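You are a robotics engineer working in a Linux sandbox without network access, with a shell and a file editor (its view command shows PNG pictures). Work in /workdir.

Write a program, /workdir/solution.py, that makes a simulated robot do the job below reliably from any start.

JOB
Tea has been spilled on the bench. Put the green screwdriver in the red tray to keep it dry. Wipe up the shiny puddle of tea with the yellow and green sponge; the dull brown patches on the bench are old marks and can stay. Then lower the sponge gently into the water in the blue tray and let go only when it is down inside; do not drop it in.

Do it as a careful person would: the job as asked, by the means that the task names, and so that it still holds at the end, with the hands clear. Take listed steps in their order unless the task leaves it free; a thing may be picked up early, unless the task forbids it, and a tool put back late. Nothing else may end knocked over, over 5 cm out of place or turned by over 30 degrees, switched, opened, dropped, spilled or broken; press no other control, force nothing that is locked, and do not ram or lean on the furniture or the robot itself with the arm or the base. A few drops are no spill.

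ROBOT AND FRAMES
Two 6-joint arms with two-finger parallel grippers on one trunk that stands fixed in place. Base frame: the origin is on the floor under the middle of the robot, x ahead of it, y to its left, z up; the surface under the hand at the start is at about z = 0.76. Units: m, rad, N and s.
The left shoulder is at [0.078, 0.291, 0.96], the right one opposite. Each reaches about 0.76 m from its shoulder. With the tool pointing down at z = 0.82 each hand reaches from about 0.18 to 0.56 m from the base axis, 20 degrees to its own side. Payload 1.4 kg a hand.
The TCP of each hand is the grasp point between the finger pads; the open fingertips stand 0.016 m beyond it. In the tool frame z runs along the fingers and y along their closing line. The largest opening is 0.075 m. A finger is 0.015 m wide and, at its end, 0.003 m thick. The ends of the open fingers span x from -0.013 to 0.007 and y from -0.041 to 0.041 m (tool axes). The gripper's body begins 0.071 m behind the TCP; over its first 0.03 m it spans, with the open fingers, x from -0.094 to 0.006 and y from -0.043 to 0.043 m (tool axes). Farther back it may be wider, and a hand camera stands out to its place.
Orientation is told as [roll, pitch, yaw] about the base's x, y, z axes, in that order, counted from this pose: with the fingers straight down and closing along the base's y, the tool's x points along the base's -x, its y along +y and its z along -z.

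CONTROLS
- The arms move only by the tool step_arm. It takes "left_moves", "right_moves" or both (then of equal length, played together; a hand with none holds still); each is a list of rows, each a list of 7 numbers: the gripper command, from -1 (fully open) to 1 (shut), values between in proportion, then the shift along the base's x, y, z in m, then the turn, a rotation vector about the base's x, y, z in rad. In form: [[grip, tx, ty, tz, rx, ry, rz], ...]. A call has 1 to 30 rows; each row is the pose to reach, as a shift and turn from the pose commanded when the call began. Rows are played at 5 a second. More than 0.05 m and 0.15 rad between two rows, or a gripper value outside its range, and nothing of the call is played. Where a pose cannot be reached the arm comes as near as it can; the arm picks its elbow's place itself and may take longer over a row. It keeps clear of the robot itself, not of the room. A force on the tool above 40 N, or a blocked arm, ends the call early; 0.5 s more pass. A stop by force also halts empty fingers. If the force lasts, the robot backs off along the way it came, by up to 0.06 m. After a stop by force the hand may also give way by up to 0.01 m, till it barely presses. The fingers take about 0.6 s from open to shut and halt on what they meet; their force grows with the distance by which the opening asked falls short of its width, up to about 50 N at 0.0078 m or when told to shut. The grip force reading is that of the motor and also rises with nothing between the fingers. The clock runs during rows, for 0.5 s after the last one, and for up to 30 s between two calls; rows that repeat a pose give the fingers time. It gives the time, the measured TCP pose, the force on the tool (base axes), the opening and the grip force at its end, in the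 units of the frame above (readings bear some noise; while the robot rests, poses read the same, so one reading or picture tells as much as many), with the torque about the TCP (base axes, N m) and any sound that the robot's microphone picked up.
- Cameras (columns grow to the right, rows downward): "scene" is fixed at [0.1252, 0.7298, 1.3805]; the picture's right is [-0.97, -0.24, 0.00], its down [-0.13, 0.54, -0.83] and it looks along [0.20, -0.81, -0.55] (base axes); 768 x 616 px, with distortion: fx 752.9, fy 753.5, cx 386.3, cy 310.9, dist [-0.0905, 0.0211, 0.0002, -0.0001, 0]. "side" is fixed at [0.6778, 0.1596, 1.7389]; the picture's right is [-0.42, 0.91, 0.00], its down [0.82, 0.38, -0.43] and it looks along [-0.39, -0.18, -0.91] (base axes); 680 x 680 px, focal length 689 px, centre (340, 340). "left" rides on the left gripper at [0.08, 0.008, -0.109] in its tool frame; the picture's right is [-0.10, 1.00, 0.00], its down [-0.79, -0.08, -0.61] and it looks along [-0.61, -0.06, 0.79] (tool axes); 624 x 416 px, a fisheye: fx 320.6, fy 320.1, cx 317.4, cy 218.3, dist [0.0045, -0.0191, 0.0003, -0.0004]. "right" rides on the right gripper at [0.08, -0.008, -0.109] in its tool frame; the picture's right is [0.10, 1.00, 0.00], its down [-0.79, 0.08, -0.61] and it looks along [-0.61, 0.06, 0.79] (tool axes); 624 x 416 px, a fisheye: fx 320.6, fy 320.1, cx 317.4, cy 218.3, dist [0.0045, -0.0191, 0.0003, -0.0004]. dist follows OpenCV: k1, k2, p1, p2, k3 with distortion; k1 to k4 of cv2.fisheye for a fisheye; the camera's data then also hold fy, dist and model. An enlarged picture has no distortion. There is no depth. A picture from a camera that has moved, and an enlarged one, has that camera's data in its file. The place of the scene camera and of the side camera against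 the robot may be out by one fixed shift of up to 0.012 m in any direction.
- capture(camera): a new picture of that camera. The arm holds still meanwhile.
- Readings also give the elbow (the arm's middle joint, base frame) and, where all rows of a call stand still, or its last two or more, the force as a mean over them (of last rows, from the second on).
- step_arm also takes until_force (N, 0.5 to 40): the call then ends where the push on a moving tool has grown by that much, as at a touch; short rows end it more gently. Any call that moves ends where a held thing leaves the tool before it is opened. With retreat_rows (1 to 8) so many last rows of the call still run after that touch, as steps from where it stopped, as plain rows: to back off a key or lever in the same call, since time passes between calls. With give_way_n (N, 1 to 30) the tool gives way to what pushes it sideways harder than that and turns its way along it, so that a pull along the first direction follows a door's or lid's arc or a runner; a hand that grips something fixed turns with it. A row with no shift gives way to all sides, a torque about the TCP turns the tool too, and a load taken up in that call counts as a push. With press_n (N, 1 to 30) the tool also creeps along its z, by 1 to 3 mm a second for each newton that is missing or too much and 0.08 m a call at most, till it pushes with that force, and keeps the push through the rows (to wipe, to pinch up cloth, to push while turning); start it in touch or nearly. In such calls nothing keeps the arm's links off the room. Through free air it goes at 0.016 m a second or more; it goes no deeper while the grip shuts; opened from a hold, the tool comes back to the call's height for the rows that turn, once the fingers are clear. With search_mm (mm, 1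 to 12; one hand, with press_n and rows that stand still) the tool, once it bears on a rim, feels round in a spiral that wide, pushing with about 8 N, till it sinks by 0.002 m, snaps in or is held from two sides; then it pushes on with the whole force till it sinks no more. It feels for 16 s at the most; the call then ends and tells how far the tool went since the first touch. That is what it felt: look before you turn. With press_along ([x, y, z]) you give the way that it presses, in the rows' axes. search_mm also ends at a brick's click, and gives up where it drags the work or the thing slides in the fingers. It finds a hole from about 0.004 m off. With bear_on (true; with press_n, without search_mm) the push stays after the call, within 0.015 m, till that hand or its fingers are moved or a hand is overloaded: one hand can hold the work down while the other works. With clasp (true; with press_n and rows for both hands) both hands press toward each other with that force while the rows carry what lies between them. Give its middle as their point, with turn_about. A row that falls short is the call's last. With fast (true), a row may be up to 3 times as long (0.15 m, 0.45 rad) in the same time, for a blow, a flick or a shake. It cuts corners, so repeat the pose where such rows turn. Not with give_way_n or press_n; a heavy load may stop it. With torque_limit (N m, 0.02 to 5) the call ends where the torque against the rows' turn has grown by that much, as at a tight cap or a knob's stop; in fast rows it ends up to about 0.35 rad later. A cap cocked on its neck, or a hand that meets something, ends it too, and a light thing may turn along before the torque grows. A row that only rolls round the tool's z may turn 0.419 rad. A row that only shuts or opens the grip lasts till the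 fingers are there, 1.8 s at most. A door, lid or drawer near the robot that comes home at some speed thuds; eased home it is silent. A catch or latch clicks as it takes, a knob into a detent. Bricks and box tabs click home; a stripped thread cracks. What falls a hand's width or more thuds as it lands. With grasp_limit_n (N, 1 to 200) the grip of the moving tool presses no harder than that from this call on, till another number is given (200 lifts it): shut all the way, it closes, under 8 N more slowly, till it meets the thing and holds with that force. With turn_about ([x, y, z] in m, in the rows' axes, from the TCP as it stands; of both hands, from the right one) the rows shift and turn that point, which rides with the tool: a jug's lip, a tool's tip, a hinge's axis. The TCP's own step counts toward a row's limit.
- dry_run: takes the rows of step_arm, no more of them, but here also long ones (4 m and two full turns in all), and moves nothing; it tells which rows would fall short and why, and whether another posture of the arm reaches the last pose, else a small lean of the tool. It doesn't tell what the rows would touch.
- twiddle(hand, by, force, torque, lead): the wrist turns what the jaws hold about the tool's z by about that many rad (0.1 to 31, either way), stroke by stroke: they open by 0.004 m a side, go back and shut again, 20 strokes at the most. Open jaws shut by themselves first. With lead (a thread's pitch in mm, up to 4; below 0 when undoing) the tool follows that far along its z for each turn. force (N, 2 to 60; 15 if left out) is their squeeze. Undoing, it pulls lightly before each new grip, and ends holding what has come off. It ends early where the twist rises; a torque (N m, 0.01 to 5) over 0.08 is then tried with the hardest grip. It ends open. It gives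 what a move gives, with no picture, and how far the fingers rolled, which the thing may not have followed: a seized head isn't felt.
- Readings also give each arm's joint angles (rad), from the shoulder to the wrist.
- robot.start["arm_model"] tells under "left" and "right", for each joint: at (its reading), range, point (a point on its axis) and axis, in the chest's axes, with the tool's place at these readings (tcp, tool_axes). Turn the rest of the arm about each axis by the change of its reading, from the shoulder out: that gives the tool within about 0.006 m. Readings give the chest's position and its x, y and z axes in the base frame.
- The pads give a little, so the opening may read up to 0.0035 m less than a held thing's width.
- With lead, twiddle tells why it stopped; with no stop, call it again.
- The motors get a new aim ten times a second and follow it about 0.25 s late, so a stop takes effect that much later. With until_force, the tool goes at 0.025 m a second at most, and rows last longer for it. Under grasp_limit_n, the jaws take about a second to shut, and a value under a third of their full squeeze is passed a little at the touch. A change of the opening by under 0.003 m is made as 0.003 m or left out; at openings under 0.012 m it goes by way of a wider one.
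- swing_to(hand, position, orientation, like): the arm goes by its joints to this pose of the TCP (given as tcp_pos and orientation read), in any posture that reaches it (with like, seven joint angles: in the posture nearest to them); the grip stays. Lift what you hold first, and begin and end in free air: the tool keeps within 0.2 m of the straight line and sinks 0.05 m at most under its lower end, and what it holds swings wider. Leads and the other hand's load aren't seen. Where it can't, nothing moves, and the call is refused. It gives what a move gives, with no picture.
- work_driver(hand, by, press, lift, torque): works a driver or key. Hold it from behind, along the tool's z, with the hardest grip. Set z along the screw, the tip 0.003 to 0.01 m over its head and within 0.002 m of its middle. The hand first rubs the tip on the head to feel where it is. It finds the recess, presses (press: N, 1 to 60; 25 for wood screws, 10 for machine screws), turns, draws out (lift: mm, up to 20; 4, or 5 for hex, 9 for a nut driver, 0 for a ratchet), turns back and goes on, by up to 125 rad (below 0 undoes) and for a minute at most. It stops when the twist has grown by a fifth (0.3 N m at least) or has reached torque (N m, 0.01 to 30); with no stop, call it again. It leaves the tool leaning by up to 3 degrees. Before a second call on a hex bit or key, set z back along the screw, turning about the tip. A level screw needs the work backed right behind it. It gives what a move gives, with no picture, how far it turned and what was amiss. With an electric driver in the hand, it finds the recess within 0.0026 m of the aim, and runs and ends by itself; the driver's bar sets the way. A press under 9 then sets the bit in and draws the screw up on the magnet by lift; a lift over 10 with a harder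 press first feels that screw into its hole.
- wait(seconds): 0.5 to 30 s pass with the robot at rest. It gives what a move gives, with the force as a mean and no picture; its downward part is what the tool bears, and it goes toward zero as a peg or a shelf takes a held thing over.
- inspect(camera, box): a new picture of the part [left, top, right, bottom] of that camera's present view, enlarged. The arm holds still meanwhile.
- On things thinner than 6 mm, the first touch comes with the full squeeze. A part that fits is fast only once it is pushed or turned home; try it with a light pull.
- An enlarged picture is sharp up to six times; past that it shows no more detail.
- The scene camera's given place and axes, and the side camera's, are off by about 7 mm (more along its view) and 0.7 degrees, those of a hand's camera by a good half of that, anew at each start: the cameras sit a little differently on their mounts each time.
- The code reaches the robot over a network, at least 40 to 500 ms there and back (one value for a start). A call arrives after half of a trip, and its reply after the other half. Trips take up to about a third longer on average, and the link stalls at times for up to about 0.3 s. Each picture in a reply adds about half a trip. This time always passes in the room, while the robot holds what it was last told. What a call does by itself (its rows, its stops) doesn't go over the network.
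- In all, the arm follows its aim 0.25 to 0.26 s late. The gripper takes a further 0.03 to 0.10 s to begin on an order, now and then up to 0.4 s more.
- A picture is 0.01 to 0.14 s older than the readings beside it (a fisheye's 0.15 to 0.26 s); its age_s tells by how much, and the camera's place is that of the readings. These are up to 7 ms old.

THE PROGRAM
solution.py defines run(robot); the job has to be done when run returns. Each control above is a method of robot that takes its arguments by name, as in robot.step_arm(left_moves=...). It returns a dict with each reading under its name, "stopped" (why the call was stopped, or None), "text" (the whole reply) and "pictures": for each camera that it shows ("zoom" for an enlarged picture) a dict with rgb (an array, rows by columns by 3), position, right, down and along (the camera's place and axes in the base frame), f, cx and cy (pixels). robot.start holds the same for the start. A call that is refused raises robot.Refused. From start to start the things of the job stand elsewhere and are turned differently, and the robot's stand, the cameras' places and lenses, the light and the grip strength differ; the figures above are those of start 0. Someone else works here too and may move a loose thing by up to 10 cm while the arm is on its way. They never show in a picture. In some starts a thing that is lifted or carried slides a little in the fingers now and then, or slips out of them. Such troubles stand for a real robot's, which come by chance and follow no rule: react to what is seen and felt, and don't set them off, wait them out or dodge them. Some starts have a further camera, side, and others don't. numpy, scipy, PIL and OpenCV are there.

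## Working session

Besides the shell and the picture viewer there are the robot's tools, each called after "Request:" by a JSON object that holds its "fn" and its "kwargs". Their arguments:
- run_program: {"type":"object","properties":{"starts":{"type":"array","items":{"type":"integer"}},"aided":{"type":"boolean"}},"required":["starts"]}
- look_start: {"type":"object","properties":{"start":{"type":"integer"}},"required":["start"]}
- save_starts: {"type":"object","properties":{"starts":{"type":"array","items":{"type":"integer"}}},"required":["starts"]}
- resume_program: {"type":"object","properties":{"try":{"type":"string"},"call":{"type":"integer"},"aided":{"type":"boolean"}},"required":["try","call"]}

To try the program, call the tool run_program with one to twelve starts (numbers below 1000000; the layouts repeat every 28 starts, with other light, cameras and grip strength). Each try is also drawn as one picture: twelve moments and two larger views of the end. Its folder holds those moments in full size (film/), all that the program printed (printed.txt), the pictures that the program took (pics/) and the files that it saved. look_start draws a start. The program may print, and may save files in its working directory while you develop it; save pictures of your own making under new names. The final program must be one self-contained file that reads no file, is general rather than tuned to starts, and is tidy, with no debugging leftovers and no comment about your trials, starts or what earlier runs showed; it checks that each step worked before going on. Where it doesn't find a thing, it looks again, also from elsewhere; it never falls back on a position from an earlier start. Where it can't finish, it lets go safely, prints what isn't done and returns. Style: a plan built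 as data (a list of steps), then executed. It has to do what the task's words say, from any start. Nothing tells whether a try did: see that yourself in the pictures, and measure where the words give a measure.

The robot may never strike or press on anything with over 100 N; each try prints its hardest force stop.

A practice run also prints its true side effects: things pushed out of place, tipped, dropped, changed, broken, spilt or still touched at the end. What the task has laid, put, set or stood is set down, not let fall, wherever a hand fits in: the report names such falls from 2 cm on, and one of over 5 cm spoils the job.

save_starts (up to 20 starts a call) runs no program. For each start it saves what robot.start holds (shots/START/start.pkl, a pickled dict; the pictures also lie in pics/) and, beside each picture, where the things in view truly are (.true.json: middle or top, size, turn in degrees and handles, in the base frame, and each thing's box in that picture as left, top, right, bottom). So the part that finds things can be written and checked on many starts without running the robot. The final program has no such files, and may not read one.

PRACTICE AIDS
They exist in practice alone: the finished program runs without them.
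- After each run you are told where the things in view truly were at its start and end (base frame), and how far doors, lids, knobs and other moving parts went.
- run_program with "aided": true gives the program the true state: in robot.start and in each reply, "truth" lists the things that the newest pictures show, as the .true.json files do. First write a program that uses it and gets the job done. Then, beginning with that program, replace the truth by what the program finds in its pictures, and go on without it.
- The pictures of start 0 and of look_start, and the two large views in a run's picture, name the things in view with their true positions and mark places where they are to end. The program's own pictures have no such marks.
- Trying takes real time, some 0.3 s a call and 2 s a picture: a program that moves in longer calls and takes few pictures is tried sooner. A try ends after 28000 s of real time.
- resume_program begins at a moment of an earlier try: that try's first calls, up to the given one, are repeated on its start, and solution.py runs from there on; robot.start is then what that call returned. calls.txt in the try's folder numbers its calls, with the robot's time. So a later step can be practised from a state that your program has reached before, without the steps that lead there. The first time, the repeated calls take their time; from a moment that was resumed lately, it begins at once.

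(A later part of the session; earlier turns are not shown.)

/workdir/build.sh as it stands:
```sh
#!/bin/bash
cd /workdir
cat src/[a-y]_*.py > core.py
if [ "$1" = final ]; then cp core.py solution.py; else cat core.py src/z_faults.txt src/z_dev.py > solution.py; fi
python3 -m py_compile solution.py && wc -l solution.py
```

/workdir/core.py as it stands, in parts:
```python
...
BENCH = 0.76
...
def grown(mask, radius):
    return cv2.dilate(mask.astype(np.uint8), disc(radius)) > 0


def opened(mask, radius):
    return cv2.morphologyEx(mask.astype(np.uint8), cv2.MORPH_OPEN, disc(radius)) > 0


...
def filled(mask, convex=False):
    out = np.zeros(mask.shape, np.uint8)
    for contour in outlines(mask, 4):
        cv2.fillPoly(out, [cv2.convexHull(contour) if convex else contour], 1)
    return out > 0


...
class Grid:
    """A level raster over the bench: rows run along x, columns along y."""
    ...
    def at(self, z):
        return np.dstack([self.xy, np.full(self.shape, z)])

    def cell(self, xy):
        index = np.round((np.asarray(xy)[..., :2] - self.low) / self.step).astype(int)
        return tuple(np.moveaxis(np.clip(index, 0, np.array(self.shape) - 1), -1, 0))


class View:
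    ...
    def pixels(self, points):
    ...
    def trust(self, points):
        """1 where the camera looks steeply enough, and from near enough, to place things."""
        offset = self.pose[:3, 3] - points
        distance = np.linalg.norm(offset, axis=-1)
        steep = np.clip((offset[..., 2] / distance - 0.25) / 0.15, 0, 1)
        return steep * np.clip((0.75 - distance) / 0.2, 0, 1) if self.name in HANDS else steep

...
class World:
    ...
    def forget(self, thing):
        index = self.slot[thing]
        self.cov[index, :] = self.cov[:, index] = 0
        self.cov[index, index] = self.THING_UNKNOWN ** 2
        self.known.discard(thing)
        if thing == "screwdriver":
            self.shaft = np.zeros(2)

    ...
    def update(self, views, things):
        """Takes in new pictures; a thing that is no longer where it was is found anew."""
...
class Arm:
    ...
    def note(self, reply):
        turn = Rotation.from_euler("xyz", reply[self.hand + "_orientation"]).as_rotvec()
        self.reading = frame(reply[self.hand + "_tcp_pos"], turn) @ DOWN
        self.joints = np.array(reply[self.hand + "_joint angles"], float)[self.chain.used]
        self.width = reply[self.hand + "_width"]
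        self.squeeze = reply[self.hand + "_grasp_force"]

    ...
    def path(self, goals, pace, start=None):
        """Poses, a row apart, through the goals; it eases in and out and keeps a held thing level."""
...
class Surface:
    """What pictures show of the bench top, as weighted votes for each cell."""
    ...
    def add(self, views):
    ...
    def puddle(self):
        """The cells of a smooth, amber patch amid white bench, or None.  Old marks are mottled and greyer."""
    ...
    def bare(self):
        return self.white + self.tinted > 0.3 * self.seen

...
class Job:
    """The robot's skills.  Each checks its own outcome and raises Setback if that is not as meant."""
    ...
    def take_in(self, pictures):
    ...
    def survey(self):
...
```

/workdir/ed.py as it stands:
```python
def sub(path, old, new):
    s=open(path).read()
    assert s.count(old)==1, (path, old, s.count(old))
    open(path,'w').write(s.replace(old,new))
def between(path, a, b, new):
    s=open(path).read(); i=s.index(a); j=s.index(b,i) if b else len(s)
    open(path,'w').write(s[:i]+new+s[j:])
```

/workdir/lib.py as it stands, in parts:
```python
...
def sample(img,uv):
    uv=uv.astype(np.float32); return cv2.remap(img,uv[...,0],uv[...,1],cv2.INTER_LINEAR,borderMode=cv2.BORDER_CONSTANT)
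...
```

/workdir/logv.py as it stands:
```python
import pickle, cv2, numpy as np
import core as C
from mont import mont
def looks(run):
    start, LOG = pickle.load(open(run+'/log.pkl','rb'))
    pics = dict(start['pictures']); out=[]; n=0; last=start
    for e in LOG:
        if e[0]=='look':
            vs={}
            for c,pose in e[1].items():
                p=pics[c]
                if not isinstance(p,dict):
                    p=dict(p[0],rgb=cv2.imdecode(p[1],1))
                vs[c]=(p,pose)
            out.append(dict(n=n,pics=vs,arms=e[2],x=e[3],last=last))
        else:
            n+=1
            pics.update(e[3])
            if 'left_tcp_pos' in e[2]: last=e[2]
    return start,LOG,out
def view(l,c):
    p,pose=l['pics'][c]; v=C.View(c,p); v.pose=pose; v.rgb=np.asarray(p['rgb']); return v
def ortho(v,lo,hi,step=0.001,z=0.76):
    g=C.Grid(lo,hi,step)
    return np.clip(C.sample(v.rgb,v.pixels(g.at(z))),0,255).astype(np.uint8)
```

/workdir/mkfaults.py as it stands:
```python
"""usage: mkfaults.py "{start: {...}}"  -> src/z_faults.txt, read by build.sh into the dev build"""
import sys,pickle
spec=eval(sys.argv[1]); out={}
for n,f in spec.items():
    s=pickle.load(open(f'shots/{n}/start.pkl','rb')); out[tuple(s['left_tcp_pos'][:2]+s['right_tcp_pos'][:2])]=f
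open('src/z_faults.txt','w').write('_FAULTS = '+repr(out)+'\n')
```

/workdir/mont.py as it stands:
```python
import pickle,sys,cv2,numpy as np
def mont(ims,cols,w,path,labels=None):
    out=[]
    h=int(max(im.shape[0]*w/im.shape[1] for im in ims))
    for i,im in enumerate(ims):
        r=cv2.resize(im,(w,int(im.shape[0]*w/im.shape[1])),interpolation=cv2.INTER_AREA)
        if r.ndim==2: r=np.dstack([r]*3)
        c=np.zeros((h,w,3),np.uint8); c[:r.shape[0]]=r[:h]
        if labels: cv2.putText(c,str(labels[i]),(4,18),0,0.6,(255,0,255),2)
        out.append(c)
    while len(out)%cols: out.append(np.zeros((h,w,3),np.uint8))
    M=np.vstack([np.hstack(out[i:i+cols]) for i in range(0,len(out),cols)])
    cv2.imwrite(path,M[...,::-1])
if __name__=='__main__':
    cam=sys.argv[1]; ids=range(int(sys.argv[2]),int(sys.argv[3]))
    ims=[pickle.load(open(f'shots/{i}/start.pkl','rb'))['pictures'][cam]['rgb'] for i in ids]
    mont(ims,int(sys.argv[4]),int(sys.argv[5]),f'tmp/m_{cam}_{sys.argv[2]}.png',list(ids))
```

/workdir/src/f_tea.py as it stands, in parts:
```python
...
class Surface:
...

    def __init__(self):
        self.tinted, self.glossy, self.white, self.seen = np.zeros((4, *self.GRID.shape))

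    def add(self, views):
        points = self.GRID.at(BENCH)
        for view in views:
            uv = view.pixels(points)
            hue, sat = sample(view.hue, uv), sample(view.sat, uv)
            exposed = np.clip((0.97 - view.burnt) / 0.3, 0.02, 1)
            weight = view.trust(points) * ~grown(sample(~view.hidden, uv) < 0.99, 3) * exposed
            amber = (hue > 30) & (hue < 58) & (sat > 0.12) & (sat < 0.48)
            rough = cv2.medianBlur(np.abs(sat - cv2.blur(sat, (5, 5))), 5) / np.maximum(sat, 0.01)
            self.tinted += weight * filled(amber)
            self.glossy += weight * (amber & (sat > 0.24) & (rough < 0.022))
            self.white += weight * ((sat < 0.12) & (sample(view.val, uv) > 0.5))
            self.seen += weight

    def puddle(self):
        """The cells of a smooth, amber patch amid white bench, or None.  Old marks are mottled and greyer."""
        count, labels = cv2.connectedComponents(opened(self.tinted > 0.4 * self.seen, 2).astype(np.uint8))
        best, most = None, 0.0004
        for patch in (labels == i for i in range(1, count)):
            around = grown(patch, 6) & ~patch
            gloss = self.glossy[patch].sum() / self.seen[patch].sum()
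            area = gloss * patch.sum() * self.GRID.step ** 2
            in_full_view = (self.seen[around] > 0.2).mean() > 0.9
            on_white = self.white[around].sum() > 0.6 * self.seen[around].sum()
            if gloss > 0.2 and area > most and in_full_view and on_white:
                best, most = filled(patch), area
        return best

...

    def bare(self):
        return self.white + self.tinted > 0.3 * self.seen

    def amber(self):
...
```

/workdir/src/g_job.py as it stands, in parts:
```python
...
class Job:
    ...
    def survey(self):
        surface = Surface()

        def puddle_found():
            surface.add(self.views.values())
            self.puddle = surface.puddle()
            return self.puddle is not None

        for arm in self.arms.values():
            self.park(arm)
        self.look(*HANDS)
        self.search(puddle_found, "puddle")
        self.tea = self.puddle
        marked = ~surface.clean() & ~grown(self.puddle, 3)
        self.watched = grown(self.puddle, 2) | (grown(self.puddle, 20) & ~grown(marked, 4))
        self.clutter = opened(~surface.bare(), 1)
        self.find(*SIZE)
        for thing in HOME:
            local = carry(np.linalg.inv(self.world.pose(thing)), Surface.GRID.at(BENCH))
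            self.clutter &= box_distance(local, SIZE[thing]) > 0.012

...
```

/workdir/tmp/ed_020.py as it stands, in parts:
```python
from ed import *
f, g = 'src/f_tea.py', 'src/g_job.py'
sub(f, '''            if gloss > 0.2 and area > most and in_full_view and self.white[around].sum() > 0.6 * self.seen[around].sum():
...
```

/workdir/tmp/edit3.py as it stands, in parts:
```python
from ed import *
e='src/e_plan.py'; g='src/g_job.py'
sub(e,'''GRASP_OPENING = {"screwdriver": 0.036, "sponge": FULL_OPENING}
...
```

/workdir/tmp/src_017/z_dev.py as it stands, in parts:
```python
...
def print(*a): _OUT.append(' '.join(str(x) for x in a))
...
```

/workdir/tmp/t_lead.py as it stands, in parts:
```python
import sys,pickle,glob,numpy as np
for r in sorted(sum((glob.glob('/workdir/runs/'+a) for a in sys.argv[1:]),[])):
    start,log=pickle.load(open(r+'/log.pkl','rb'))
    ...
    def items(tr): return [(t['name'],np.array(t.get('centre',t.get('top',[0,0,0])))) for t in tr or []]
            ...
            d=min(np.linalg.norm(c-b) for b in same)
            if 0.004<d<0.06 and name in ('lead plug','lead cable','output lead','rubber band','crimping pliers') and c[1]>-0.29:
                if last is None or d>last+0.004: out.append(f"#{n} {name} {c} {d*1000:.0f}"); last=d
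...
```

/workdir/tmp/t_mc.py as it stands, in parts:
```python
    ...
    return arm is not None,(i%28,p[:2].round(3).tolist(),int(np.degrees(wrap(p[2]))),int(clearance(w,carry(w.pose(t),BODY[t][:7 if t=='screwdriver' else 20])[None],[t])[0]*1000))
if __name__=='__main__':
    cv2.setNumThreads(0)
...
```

```bash
cd /workdir && cat > replay.py <<'EOF'
"""Replays the looks of a logged run through the present code, up to the end of the second survey."""
import pickle, cv2, numpy as np, re
import core as C
class Fake:
    Refused=KeyError
def replay(run, noside=None):
    start, LOG = pickle.load(open(run+'/log.pkl','rb'))
    txt=open(run+'/dev.txt').read().split('\n')
    i=next(i for i,l in enumerate(txt) if l.startswith('Done: look the bench')); upto=sum('look #' in l for l in txt[:i])
    looks=[e for e in LOG if e[0]=='look']
    noside = ('side' not in looks[0][1]) if noside is None else noside
    keep=lambda d:{c:p for c,p in d.items() if not (noside and c=='side')}
    r=Fake(); r.start=dict(start,pictures=keep(start['pictures'])); job=C.Job(r); pics={}; n=0; seen=[]
    for e in LOG:
        if e[0]=='look':
            n+=1
            if n>1:
                for h,(pose,hold,load) in e[2].items():
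                    a=job.arms[h]
                    if load and not a.load: job.world.forget(load)
                    a.hold,a.load=hold,load
                job.take_in(keep({c:dict(pics[c][0],rgb=cv2.imdecode(pics[c][1],1)) for c in e[1]}))
            seen.append(dict(job.views))
            for c,v in job.views.items(): v.rgb=np.asarray(start['pictures'][c]['rgb']) if n==1 else cv2.imdecode(pics[c][1],1)
            if n==upto: break
        else:
            pics.update(e[3])
            if 'left_tcp_pos' in e[2]:
                for a in job.arms.values(): a.note(e[2])
            for h in C.HANDS:
                if e[0]=='step_arm' and h+'_moves' in e[1]: job.arms[h].grip=e[1][h+'_moves'][-1][0]
    job.history=seen
    return job,start
EOF
cat > tmp/t_clut.py <<'EOF'
import sys; sys.path.insert(0,'/workdir')
from replay import *
from logv import ortho, mont
job,start=replay('/workdir/runs/'+sys.argv[1])
S=C.Surface(); S.add(job.views.values()); cl=C.opened(~S.bare(),1); tea=S.puddle()
lo,hi=(0.24,-0.36),(0.52,0.0)
ims=[ortho(v,lo,hi)[::-1,::-1] for v in job.views.values()]
g=C.Grid(lo,hi,0.001); cell=C.Surface.GRID.cell(g.xy)
m=np.dstack([cl[cell]*255,tea[cell]*255,np.clip(S.seen[cell]*80,0,255)]).astype(np.uint8)
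ims.append(m[::-1,::-1])
mont(ims,len(ims),390,'/workdir/tmp/m1.png',list(job.views)+['clutter'])
EOF
python3 tmp/t_clut.py 021_start54
```

```text
(no output)
```

View /workdir/tmp/m1.png

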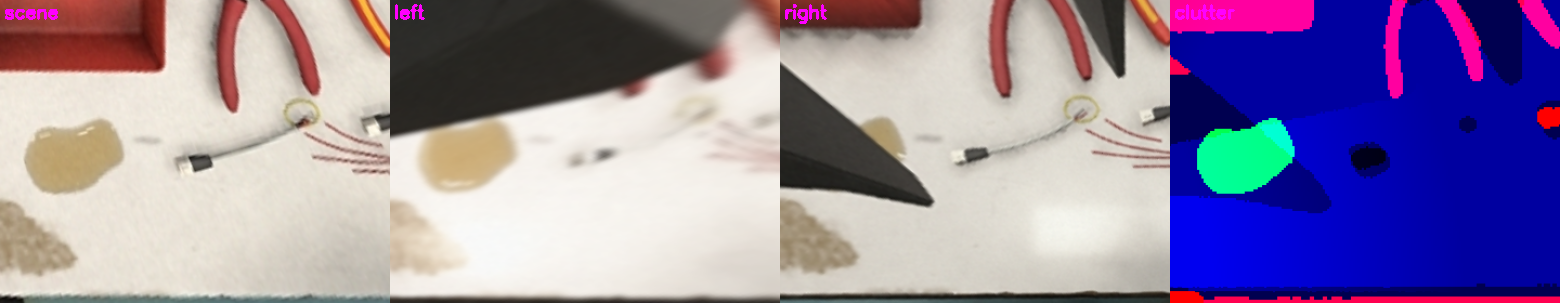

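```bash
cd /workdir && cat > tmp/ed_022.py <<'EOF'
from ed import *
f='src/f_tea.py'
sub(f, '''        self.tinted, self.glossy, self.white, self.seen = np.zeros((4, *self.GRID.shape))
''', '''        self.tinted, self.glossy, self.white, self.specks, self.seen = np.zeros((5, *self.GRID.shape))
''')
sub(f, '''            exposed = np.clip((0.97 - view.burnt) / 0.3, 0.02, 1)
            weight = view.trust(points) * ~grown(sample(~view.hidden, uv) < 0.99, 3) * exposed
''', '''            hidden = sample(~view.hidden, uv) < 0.99
            _, labels, stats, _ = cv2.connectedComponentsWithStats(hidden.astype(np.uint8))
            small = stats[labels, cv2.CC_STAT_AREA] * self.GRID.step ** 2 < 0.0006
            self.specks += view.trust(points) * (small & (sample(view.val, uv) < 0.5))
            exposed = np.clip((0.97 - view.burnt) / 0.3, 0.02, 1)
            weight = view.trust(points) * ~grown(hidden, 3) * exposed
''')
sub(f, '''    def bare(self):
        return self.white + self.tinted > 0.3 * self.seen
''', '''    def clutter(self):
        """The cells that are not bare bench, and those near dark specks too small to be parts of the robot."""
        return opened(self.white + self.tinted <= 0.3 * self.seen, 1) | grown(self.specks > 0.5, 3)
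''')
sub('src/g_job.py', 'self.clutter = opened(~surface.bare(), 1)', 'self.clutter = surface.clutter()')
EOF
PYTHONPATH=. python3 tmp/ed_022.py && python3 mkfaults.py "{}" && ./build.sh
cat > tmp/t_clut2.py <<'EOF'
import sys,glob; sys.path.insert(0,'/workdir')
from replay import *
from logv import ortho, mont
import lib
from multiprocessing import Pool
def one(a):
    run,noside=a
    try: job,start=replay(run,noside)
    except StopIteration: return None
    n=int(run.split('start')[1])%28
    tr=pickle.load(open(f'/workdir/shots/{n}/start.pkl','rb'))
    import json
    T=[t for p in glob.glob(f'/workdir/shots/{n}/**/*.true.json',recursive=True) for t in (lambda j: j if isinstance(j,list) else j.get('things',[]))(json.load(open(p)))]
    plugs=[np.array(t['centre'][:2]) for t in T if t['name']=='lead plug']
    S=C.Surface(); S.add(job.views.values()); tea=S.puddle()
    old=C.opened(S.white+S.tinted<=0.3*S.seen,1); new=S.clutter(); xy=C.Surface.GRID.xy
    plug=max(plugs,key=lambda p:p[1]) if plugs else None
    d=lambda m,p: np.linalg.norm(xy[m]-p,axis=1).min()*1000
    txt=f"{run.split('/')[-1]:18s} {'noside' if noside else '      '} "
    if plug is not None and plug[1]>-0.2: txt+=f"plug old {d(old,plug):3.0f} new {d(new,plug):3.0f}"
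    if tea is None: return txt+' NO TEA',None
    sp=cv2.distanceTransform((~tea).astype(np.uint8),cv2.DIST_L2,5)*2
    txt+=f" | tea gap old {sp[old].min():3.0f} new {sp[new].min():3.0f}"
    return txt,np.dstack([new*255,tea*255,old*255]).astype(np.uint8)[::-1,::-1][130:,60:380]
if __name__=='__main__':
    cv2.setNumThreads(0)
    jobs=[(r,ns) for r in sorted(sum((glob.glob('/workdir/runs/'+a) for a in sys.argv[1:]),[])) for ns in ((True,) if '021' in r.split('/')[-1][:3] else (False,True))]
    res=[r for r in Pool(2).map(one,jobs) if r]
    print('\n'.join(r[0] for r in res)); ims=[r for r in res if r[1] is not None]
    mont([r[1] for r in ims],6,260,'/workdir/tmp/m1.png',[r[0][9:26].replace(' ','') for r in ims])
EOF
time python3 tmp/t_clut2.py '021_*' '018_*'
```

```text
1441 solution.py
018_start112              plug old   5 new   1 | tea gap old  72 new  58
018_start112       noside plug old   9 new   1 | tea gap old  72 new  56
018_start113              plug old  61 new   1 | tea gap old  76 new  54
018_start113       noside plug old  60 new   1 | tea gap old  74 new  54
018_start114               | tea gap old  36 new  30
018_start114       noside  | tea gap old   2 new   2
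018_start115              plug old   1 new   1 | tea gap old  58 new  54
018_start115       noside plug old   2 new   1 | tea gap old  52 new  52
018_start116               | tea gap old  58 new  52
018_start116       noside  | tea gap old  54 new  52
018_start117              plug old   1 new   1 | tea gap old  41 new  34
018_start117       noside plug old   1 new   1 NO TEA
018_start118              plug old  13 new   1 | tea gap old  52 new  52
018_start118       noside plug old  13 new   1 | tea gap old  39 new  39
018_start119              plug old   3 new   1 | tea gap old  73 new  56
018_start119       noside plug old   7 new   1 | tea gap old  47 new  47
018_start120              plug old  61 new   1 | tea gap old  70 new  56
018_start120       noside plug old  61 new   1 | tea gap old  30 new  30
018_start126              plug old  62 new   1 | tea gap old  92 new  54
018_start126       noside plug old  61 new   1 | tea gap old  88 new  54
018_start133              plug old   9 new   1 | tea gap old  76 new  50
018_start133       noside plug old  12 new   1 | tea gap old  44 new  44
018_start134              plug old   5 new   1 | tea gap old  58 new  52
018_start134       noside plug old   9 new   1 | tea gap old  14 new  14
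021_start29        noside plug old  62 new   1 | tea gap old  81 new  52
021_start30        noside  | tea gap old   2 new   2
021_start37        noside plug old   1 new   1 | tea gap old  58 new  54
021_start41        noside plug old   1 new   1 | tea gap old  60 new  50
021_start43        noside plug old  59 new   1 | tea gap old  66 new  54
021_start45        noside plug old   5 new   1 | tea gap old  68 new  54
021_start48        noside plug old  59 new   1 | tea gap old  94 new  56
021_start50        noside plug old   8 new   1 | tea gap old  54 new  52
021_start52        noside plug old   7 new   1 | tea gap old  26 new  26
021_start54        noside plug old  58 new   1 | tea gap old  57 new  54
021_start55        noside plug old   1 new   1 | tea gap old  45 new  45
021_start59        noside plug old  61 new   1 | tea gap old  32 new  32
real	3m45.844s
user	6m50.063s
sys	0m1.830s
```

View /workdir/tmp/m1.png

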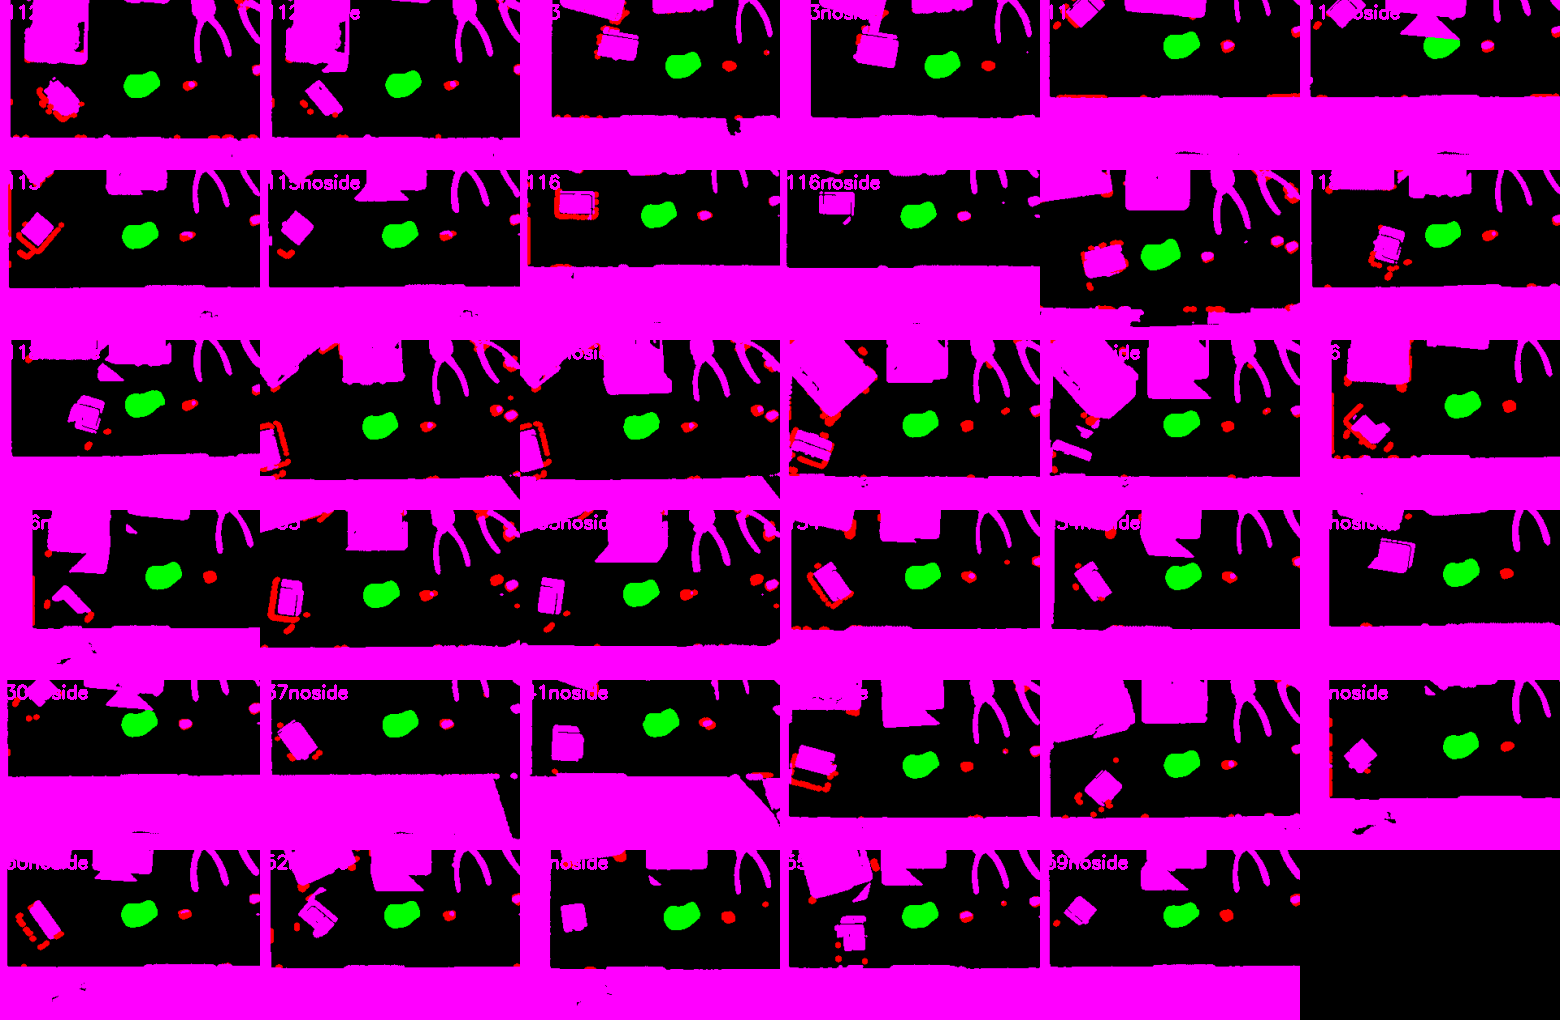

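```bash
cd /workdir && cat > tmp/ed_023.py <<'EOF'
from ed import *
f='src/f_tea.py'
between(f, '''    def __init__(self):''', '''    def puddle(self):''', '''    def __init__(self):
        self.tinted, self.glossy, self.white, self.specks, self.seen = np.zeros((5, *self.GRID.shape))
        self.looks = 0

    def add(self, views):
        self.looks += 1
        points = self.GRID.at(BENCH)
        for view in views:
            uv = view.pixels(points)
            hue, sat, val = (sample(channel, uv) for channel in (view.hue, view.sat, view.val))
            hidden, white = sample(~view.hidden, uv) < 0.99, (sat < 0.12) & (val > 0.5)
            amber = (hue > 30) & (hue < 58) & (sat > 0.12) & (sat < 0.48)
            rough = cv2.medianBlur(np.abs(sat - cv2.blur(sat, (5, 5))), 5) / np.maximum(sat, 0.01)
            _, labels, stats, _ = cv2.connectedComponentsWithStats((hidden | ~white).astype(np.uint8))
            small = stats[labels, cv2.CC_STAT_AREA] * self.GRID.step ** 2 < 0.0008
            weight = view.trust(points) * ~grown(hidden, 3) * np.clip((0.97 - view.burnt) / 0.3, 0.02, 1)
            self.tinted += weight * filled(amber)
            self.glossy += weight * (amber & (sat > 0.24) & (rough < 0.022))
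            self.white += weight * white
            self.specks += view.trust(points) * (small & (val < 0.5))
            self.seen += weight

''')
sub(f, '''            in_full_view = (self.seen[around] > 0.2).mean() > 0.9
''', '''            in_full_view = (self.seen[around] <= 0.2).mean() < 0.015 * self.looks
''')
EOF
PYTHONPATH=. python3 tmp/ed_023.py && ./build.sh && sed -i "s/if tea is None: return txt+' NO TEA',None/if tea is None: S.looks=40; t=S.puddle(); txt+=' NO TEA'; tea=t\n    if tea is None: return txt,None/" tmp/t_clut2.py && time python3 tmp/t_clut2.py '021_*' '018_*'
```

```text
1442 solution.py
018_start112              plug old   5 new   1 | tea gap old  72 new  58
018_start112       noside plug old   9 new   1 | tea gap old  72 new  56
018_start113              plug old  61 new   1 | tea gap old  76 new  54
018_start113       noside plug old  60 new   1 | tea gap old  74 new  54
018_start114               | tea gap old  36 new  36
018_start114       noside  | tea gap old   2 new   2
018_start115              plug old   1 new   1 | tea gap old  58 new  54
018_start115       noside plug old   2 new   1 | tea gap old  52 new  52
018_start116               | tea gap old  58 new  52
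018_start116       noside  | tea gap old  54 new  52
018_start117              plug old   1 new   1 | tea gap old  41 new  41
018_start117       noside plug old   1 new   1 NO TEA
018_start118              plug old  13 new   1 | tea gap old  52 new  52
018_start118       noside plug old  13 new   1 | tea gap old  39 new  39
018_start119              plug old   3 new   1 | tea gap old  73 new  56
018_start119       noside plug old   7 new   1 | tea gap old  47 new  47
018_start120              plug old  61 new   1 | tea gap old  70 new  56
018_start120       noside plug old  61 new   1 | tea gap old  30 new  30
018_start126              plug old  62 new   1 | tea gap old  92 new  54
018_start126       noside plug old  61 new   1 | tea gap old  88 new  54
018_start133              plug old   9 new   1 | tea gap old  76 new  50
018_start133       noside plug old  12 new   1 | tea gap old  44 new  44
018_start134              plug old   5 new   1 | tea gap old  58 new  52
018_start134       noside plug old   9 new   1 | tea gap old  14 new  14
021_start29        noside plug old  62 new   1 | tea gap old  81 new  52
021_start30        noside  | tea gap old   2 new   2
021_start37        noside plug old   1 new   1 | tea gap old  58 new  54
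021_start41        noside plug old   1 new   1 | tea gap old  60 new  50
021_start43        noside plug old  59 new   1 | tea gap old  66 new  54
021_start45        noside plug old   5 new   1 | tea gap old  68 new  54
021_start48        noside plug old  59 new   1 | tea gap old  94 new  56
021_start50        noside plug old   8 new   1 | tea gap old  54 new  52
021_start52        noside plug old   7 new   1 | tea gap old  26 new  26
021_start54        noside plug old  58 new   1 | tea gap old  57 new  52
021_start55        noside plug old   1 new   1 | tea gap old  45 new  45
021_start59        noside plug old  61 new   1 | tea gap old  32 new  32
real	3m47.360s
user	6m55.208s
sys	0m1.686s
```

View /workdir/tmp/m1.png

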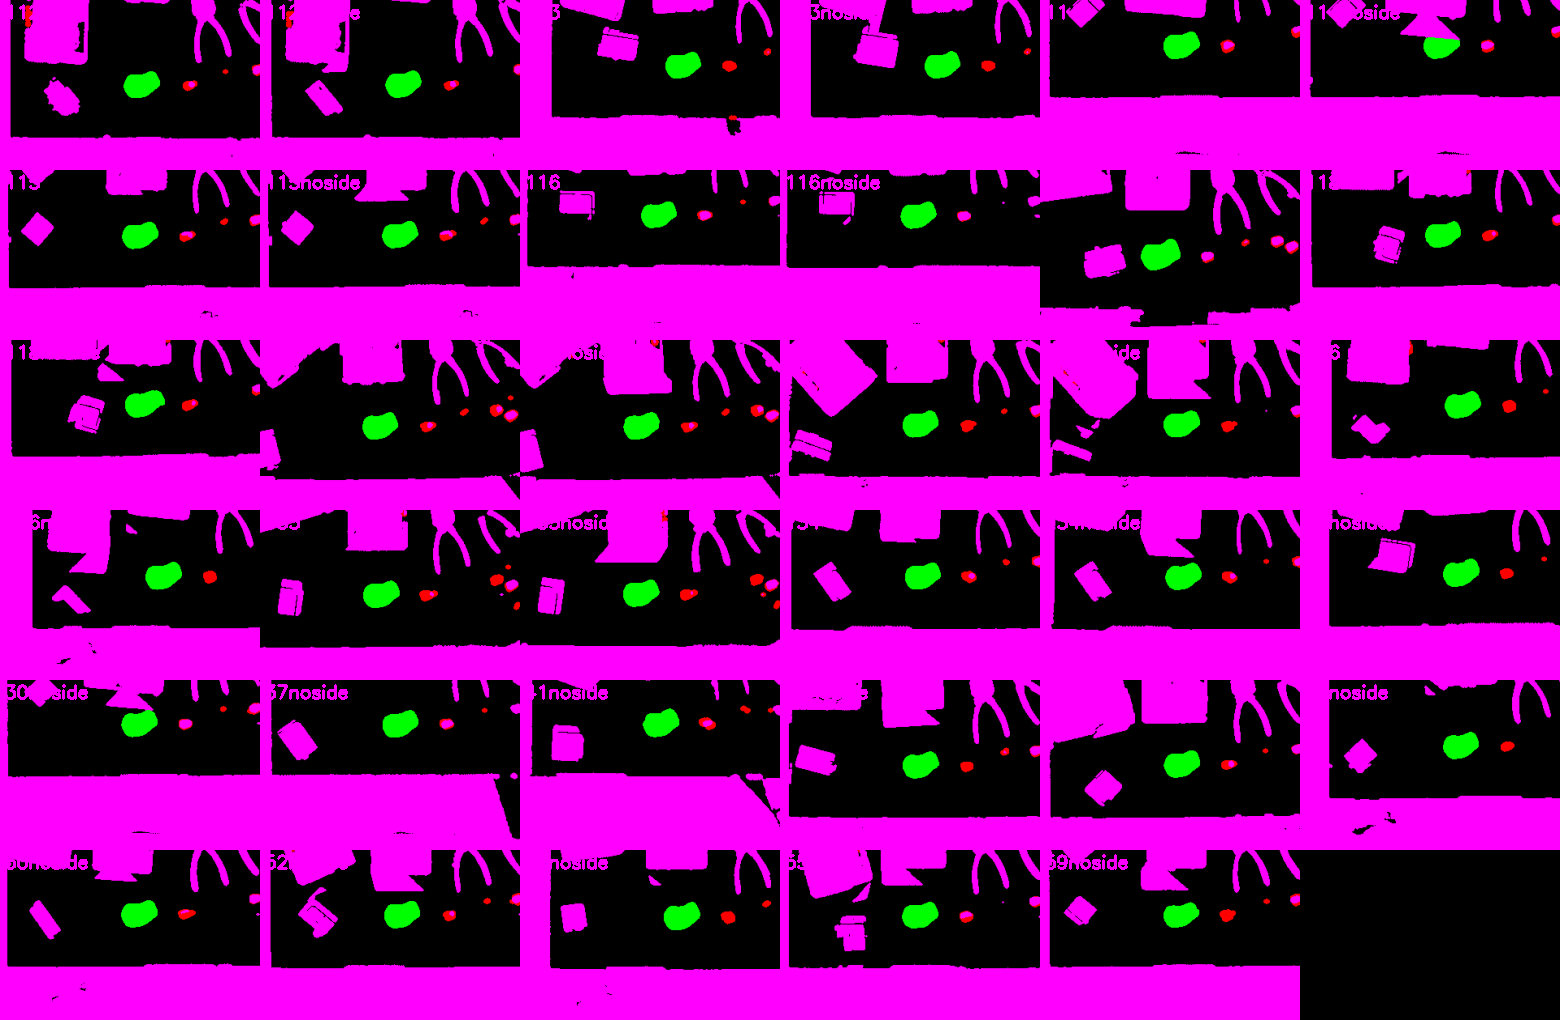

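```bash
cd /workdir && cat > tmp/t_clut.py <<'EOF'
import sys; sys.path.insert(0,'/workdir')
from replay import *
from logv import ortho, mont
ims=[];lab=[]
for run in sys.argv[1:]:
    job,start=replay('/workdir/runs/'+run,True)
    S=C.Surface(); S.add(job.views.values()); cl=S.clutter(); tea=S.puddle()
    c=(0.43,0.0) if 'start30' in run else (0.33,0.05)
    lo,hi=(c[0]-0.12,c[1]-0.15),(c[0]+0.12,c[1]+0.15)
    ims+=[ortho(v,lo,hi)[::-1,::-1] for v in job.views.values()]
    g=C.Grid(lo,hi,0.001); cell=C.Surface.GRID.cell(g.xy); s=np.maximum(S.seen,1e-6)
    ims.append(np.dstack([(S.tinted/s)[cell]*255,(S.glossy/s)[cell]*255,np.clip(S.seen[cell]*120,0,255)]).astype(np.uint8)[::-1,::-1])
    lab+=[f'{c} {v.burnt:.2f}' for c,v in job.views.items()]+['tint gloss seen']
mont(ims,4,390,'/workdir/tmp/m1.png',lab)
EOF
python3 tmp/t_clut.py 021_start30 018_start117
```

```text
(no output)
```

View /workdir/tmp/m1.png

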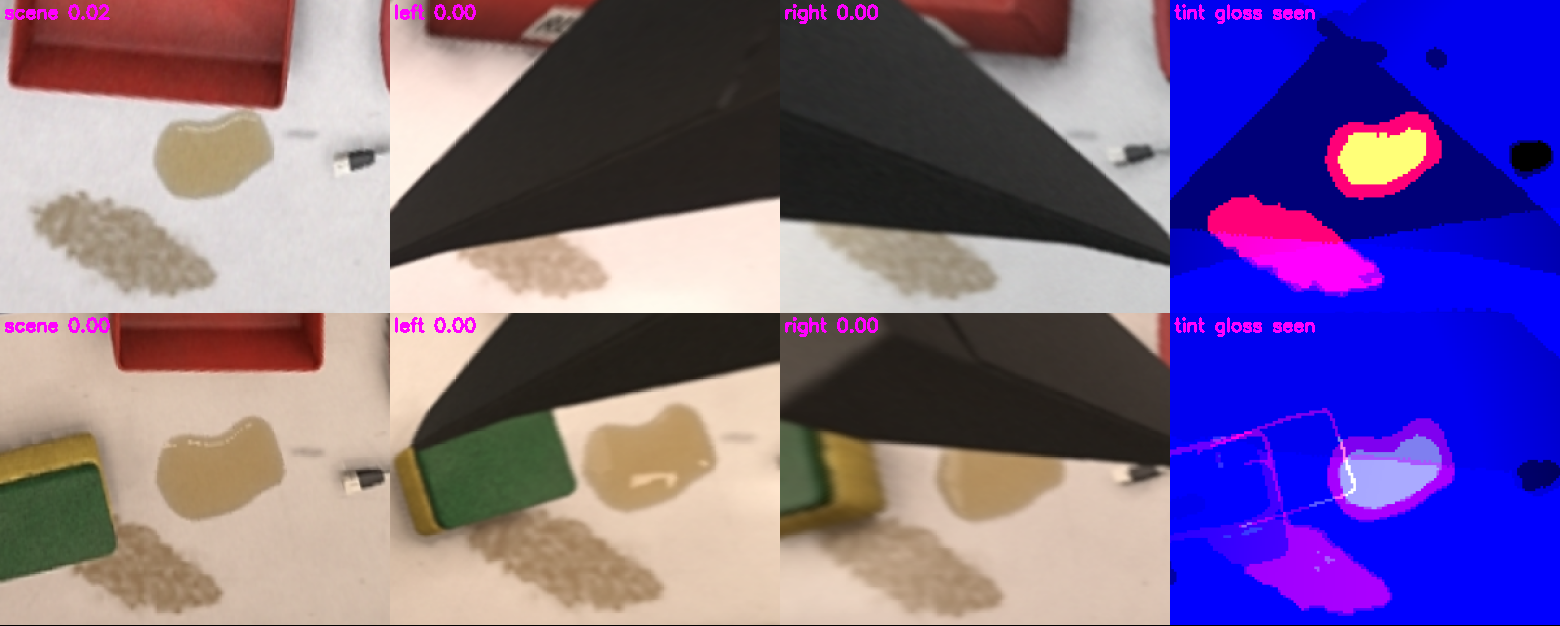

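```bash
cd /workdir && ls && wc -l src/* && cat src/a_geometry.py
```

```text
__pycache__
build.sh
core.py
ed.py
edges.py
ends.py
events.py
lib.py
logv.py
mkfaults.py
mont.py
moved.py
pics
replay.py
runs
shots
show.sh
solution.py
src
start0
summ.py
tmp
wipes.py
  105 src/a_geometry.py
  212 src/b_view.py
  233 src/c_world.py
  174 src/d_arm.py
  118 src/e_plan.py
   96 src/f_tea.py
  430 src/g_job.py
   73 src/z_dev.py
    1 src/z_faults.txt
 1442 total
"""Put the screwdriver in the red tray, wipe up the tea, lay the sponge in the blue tray.

The trays, the sponge and the screwdriver are found by colour and fitted by their
outlines.  The same fit estimates how far each camera and hand is from its reading,
so moves are planned in true coordinates.  PLAN, at the end, lists the steps.
"""
import cv2
import numpy as np
from scipy.spatial.transform import Rotation

BENCH = 0.76
TRAY = np.array([0.200, 0.150, 0.040])
TRAY_WALL = 0.006
TRAY_FLOOR = 0.003
SPONGE = np.array([0.095, 0.065, 0.032])
HANDLE = np.array([0.063, 0.016, 0.016])
SHAFT = 0.063
FULL_OPENING = 0.075
FINGER_REACH = 0.016
FINGER_TIPS = np.array([[0.0047, -0.0397, 0.016], [0.0047, 0.0397, 0.016]])
HANDS = ("left", "right")
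TRAYS = ("red tray", "blue tray")
HOME = {"screwdriver": "red tray", "sponge": "blue tray"}
DOWN = np.diag([-1.0, 1.0, -1.0, 1.0])


class Setback(Exception):
    """A step did not work out; the plan may try it again."""


# ------------------------------------------------------------------ geometry

def wrap(angle, period=2 * np.pi):
    return (angle + period / 2) % period - period / 2


def grid_of(*axes):
    return np.stack(np.meshgrid(*axes, indexing="ij"), -1).reshape(-1, len(axes))


def frame(shift=(0, 0, 0), turn=(0, 0, 0)):
    """Homogeneous poses from shifts and rotation vectors; both may be batches."""
    shift, turn = np.broadcast_arrays(np.array(shift, float), np.array(turn, float))
    pose = np.zeros(shift.shape[:-1] + (4, 4))
    matrices = Rotation.from_rotvec(turn.reshape(-1, 3).copy()).as_matrix()
    pose[..., :3, :3] = matrices.reshape(shift.shape[:-1] + (3, 3))
    pose[..., :3, 3] = shift
    pose[..., 3, 3] = 1
    return pose


def carry(pose, points):
    return points @ np.swapaxes(pose[..., :3, :3], -1, -2) + pose[..., None, :3, 3]


def turn_of(pose):
    return Rotation.from_matrix(pose[..., :3, :3]).as_rotvec()


def raised(pose, by):
    return frame((0, 0, by)) @ pose


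def backed(pose, by):
    return pose @ frame((0, 0, -by))


def rounded_rectangle(size, radius, z):
    arc = np.linspace(0, np.pi / 2, 5)
    corner = size[:2] / 2 - radius + radius * np.c_[np.cos(arc), np.sin(arc)]
    ring = np.vstack([corner, corner[::-1] * [-1, 1], -corner, corner[::-1] * [1, -1]])
    return np.c_[ring, np.full(len(ring), z)]


def box_distance(points, size):
    """Level distance from a centred rectangle, negative inside it."""
    d = np.abs(points[..., :2]) - size[:2] / 2
    return np.linalg.norm(np.maximum(d, 0), axis=-1) + np.minimum(d.max(-1), 0)


def solid_distance(points, pose, size, hollow=False):
    """Distance from an upright box or, if it is hollow, from its walls."""
    local = carry(np.linalg.inv(pose), points)
    level = box_distance(local, size)
    if hollow:
        level = np.maximum(level, -level - TRAY_WALL)
    return np.hypot(np.maximum(level, 0), np.maximum(local[..., 2] - size[2] / 2, 0))


def handle_outline():
    around = np.linspace(0, 2 * np.pi, 12, endpoint=False)
    sections = ((-0.0315, 0.004), (-0.028, 0.0062), (0.0, 0.0075), (0.028, 0.0062), (0.0315, 0.004))
    return np.vstack([np.c_[np.full(12, x), r * np.cos(around), r * np.sin(around)] for x, r in sections])


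# Each thing's frame lies at its middle (the screwdriver's at its handle's), x along its length.
# OUTLINE holds the coloured part that is fitted: of the sponge, its green pad.
SIZE = {"red tray": TRAY, "blue tray": TRAY, "sponge": SPONGE, "screwdriver": HANDLE}
TRAY_OUTLINE = np.vstack([rounded_rectangle(TRAY, 0.007, z) for z in (-0.017, 0.020)])
OUTLINE = {
    "red tray": TRAY_OUTLINE,
    "blue tray": TRAY_OUTLINE,
    "sponge": np.vstack([rounded_rectangle(SPONGE, 0.008, z) for z in (0.0105, 0.016)]),
    "screwdriver": handle_outline(),
}
```

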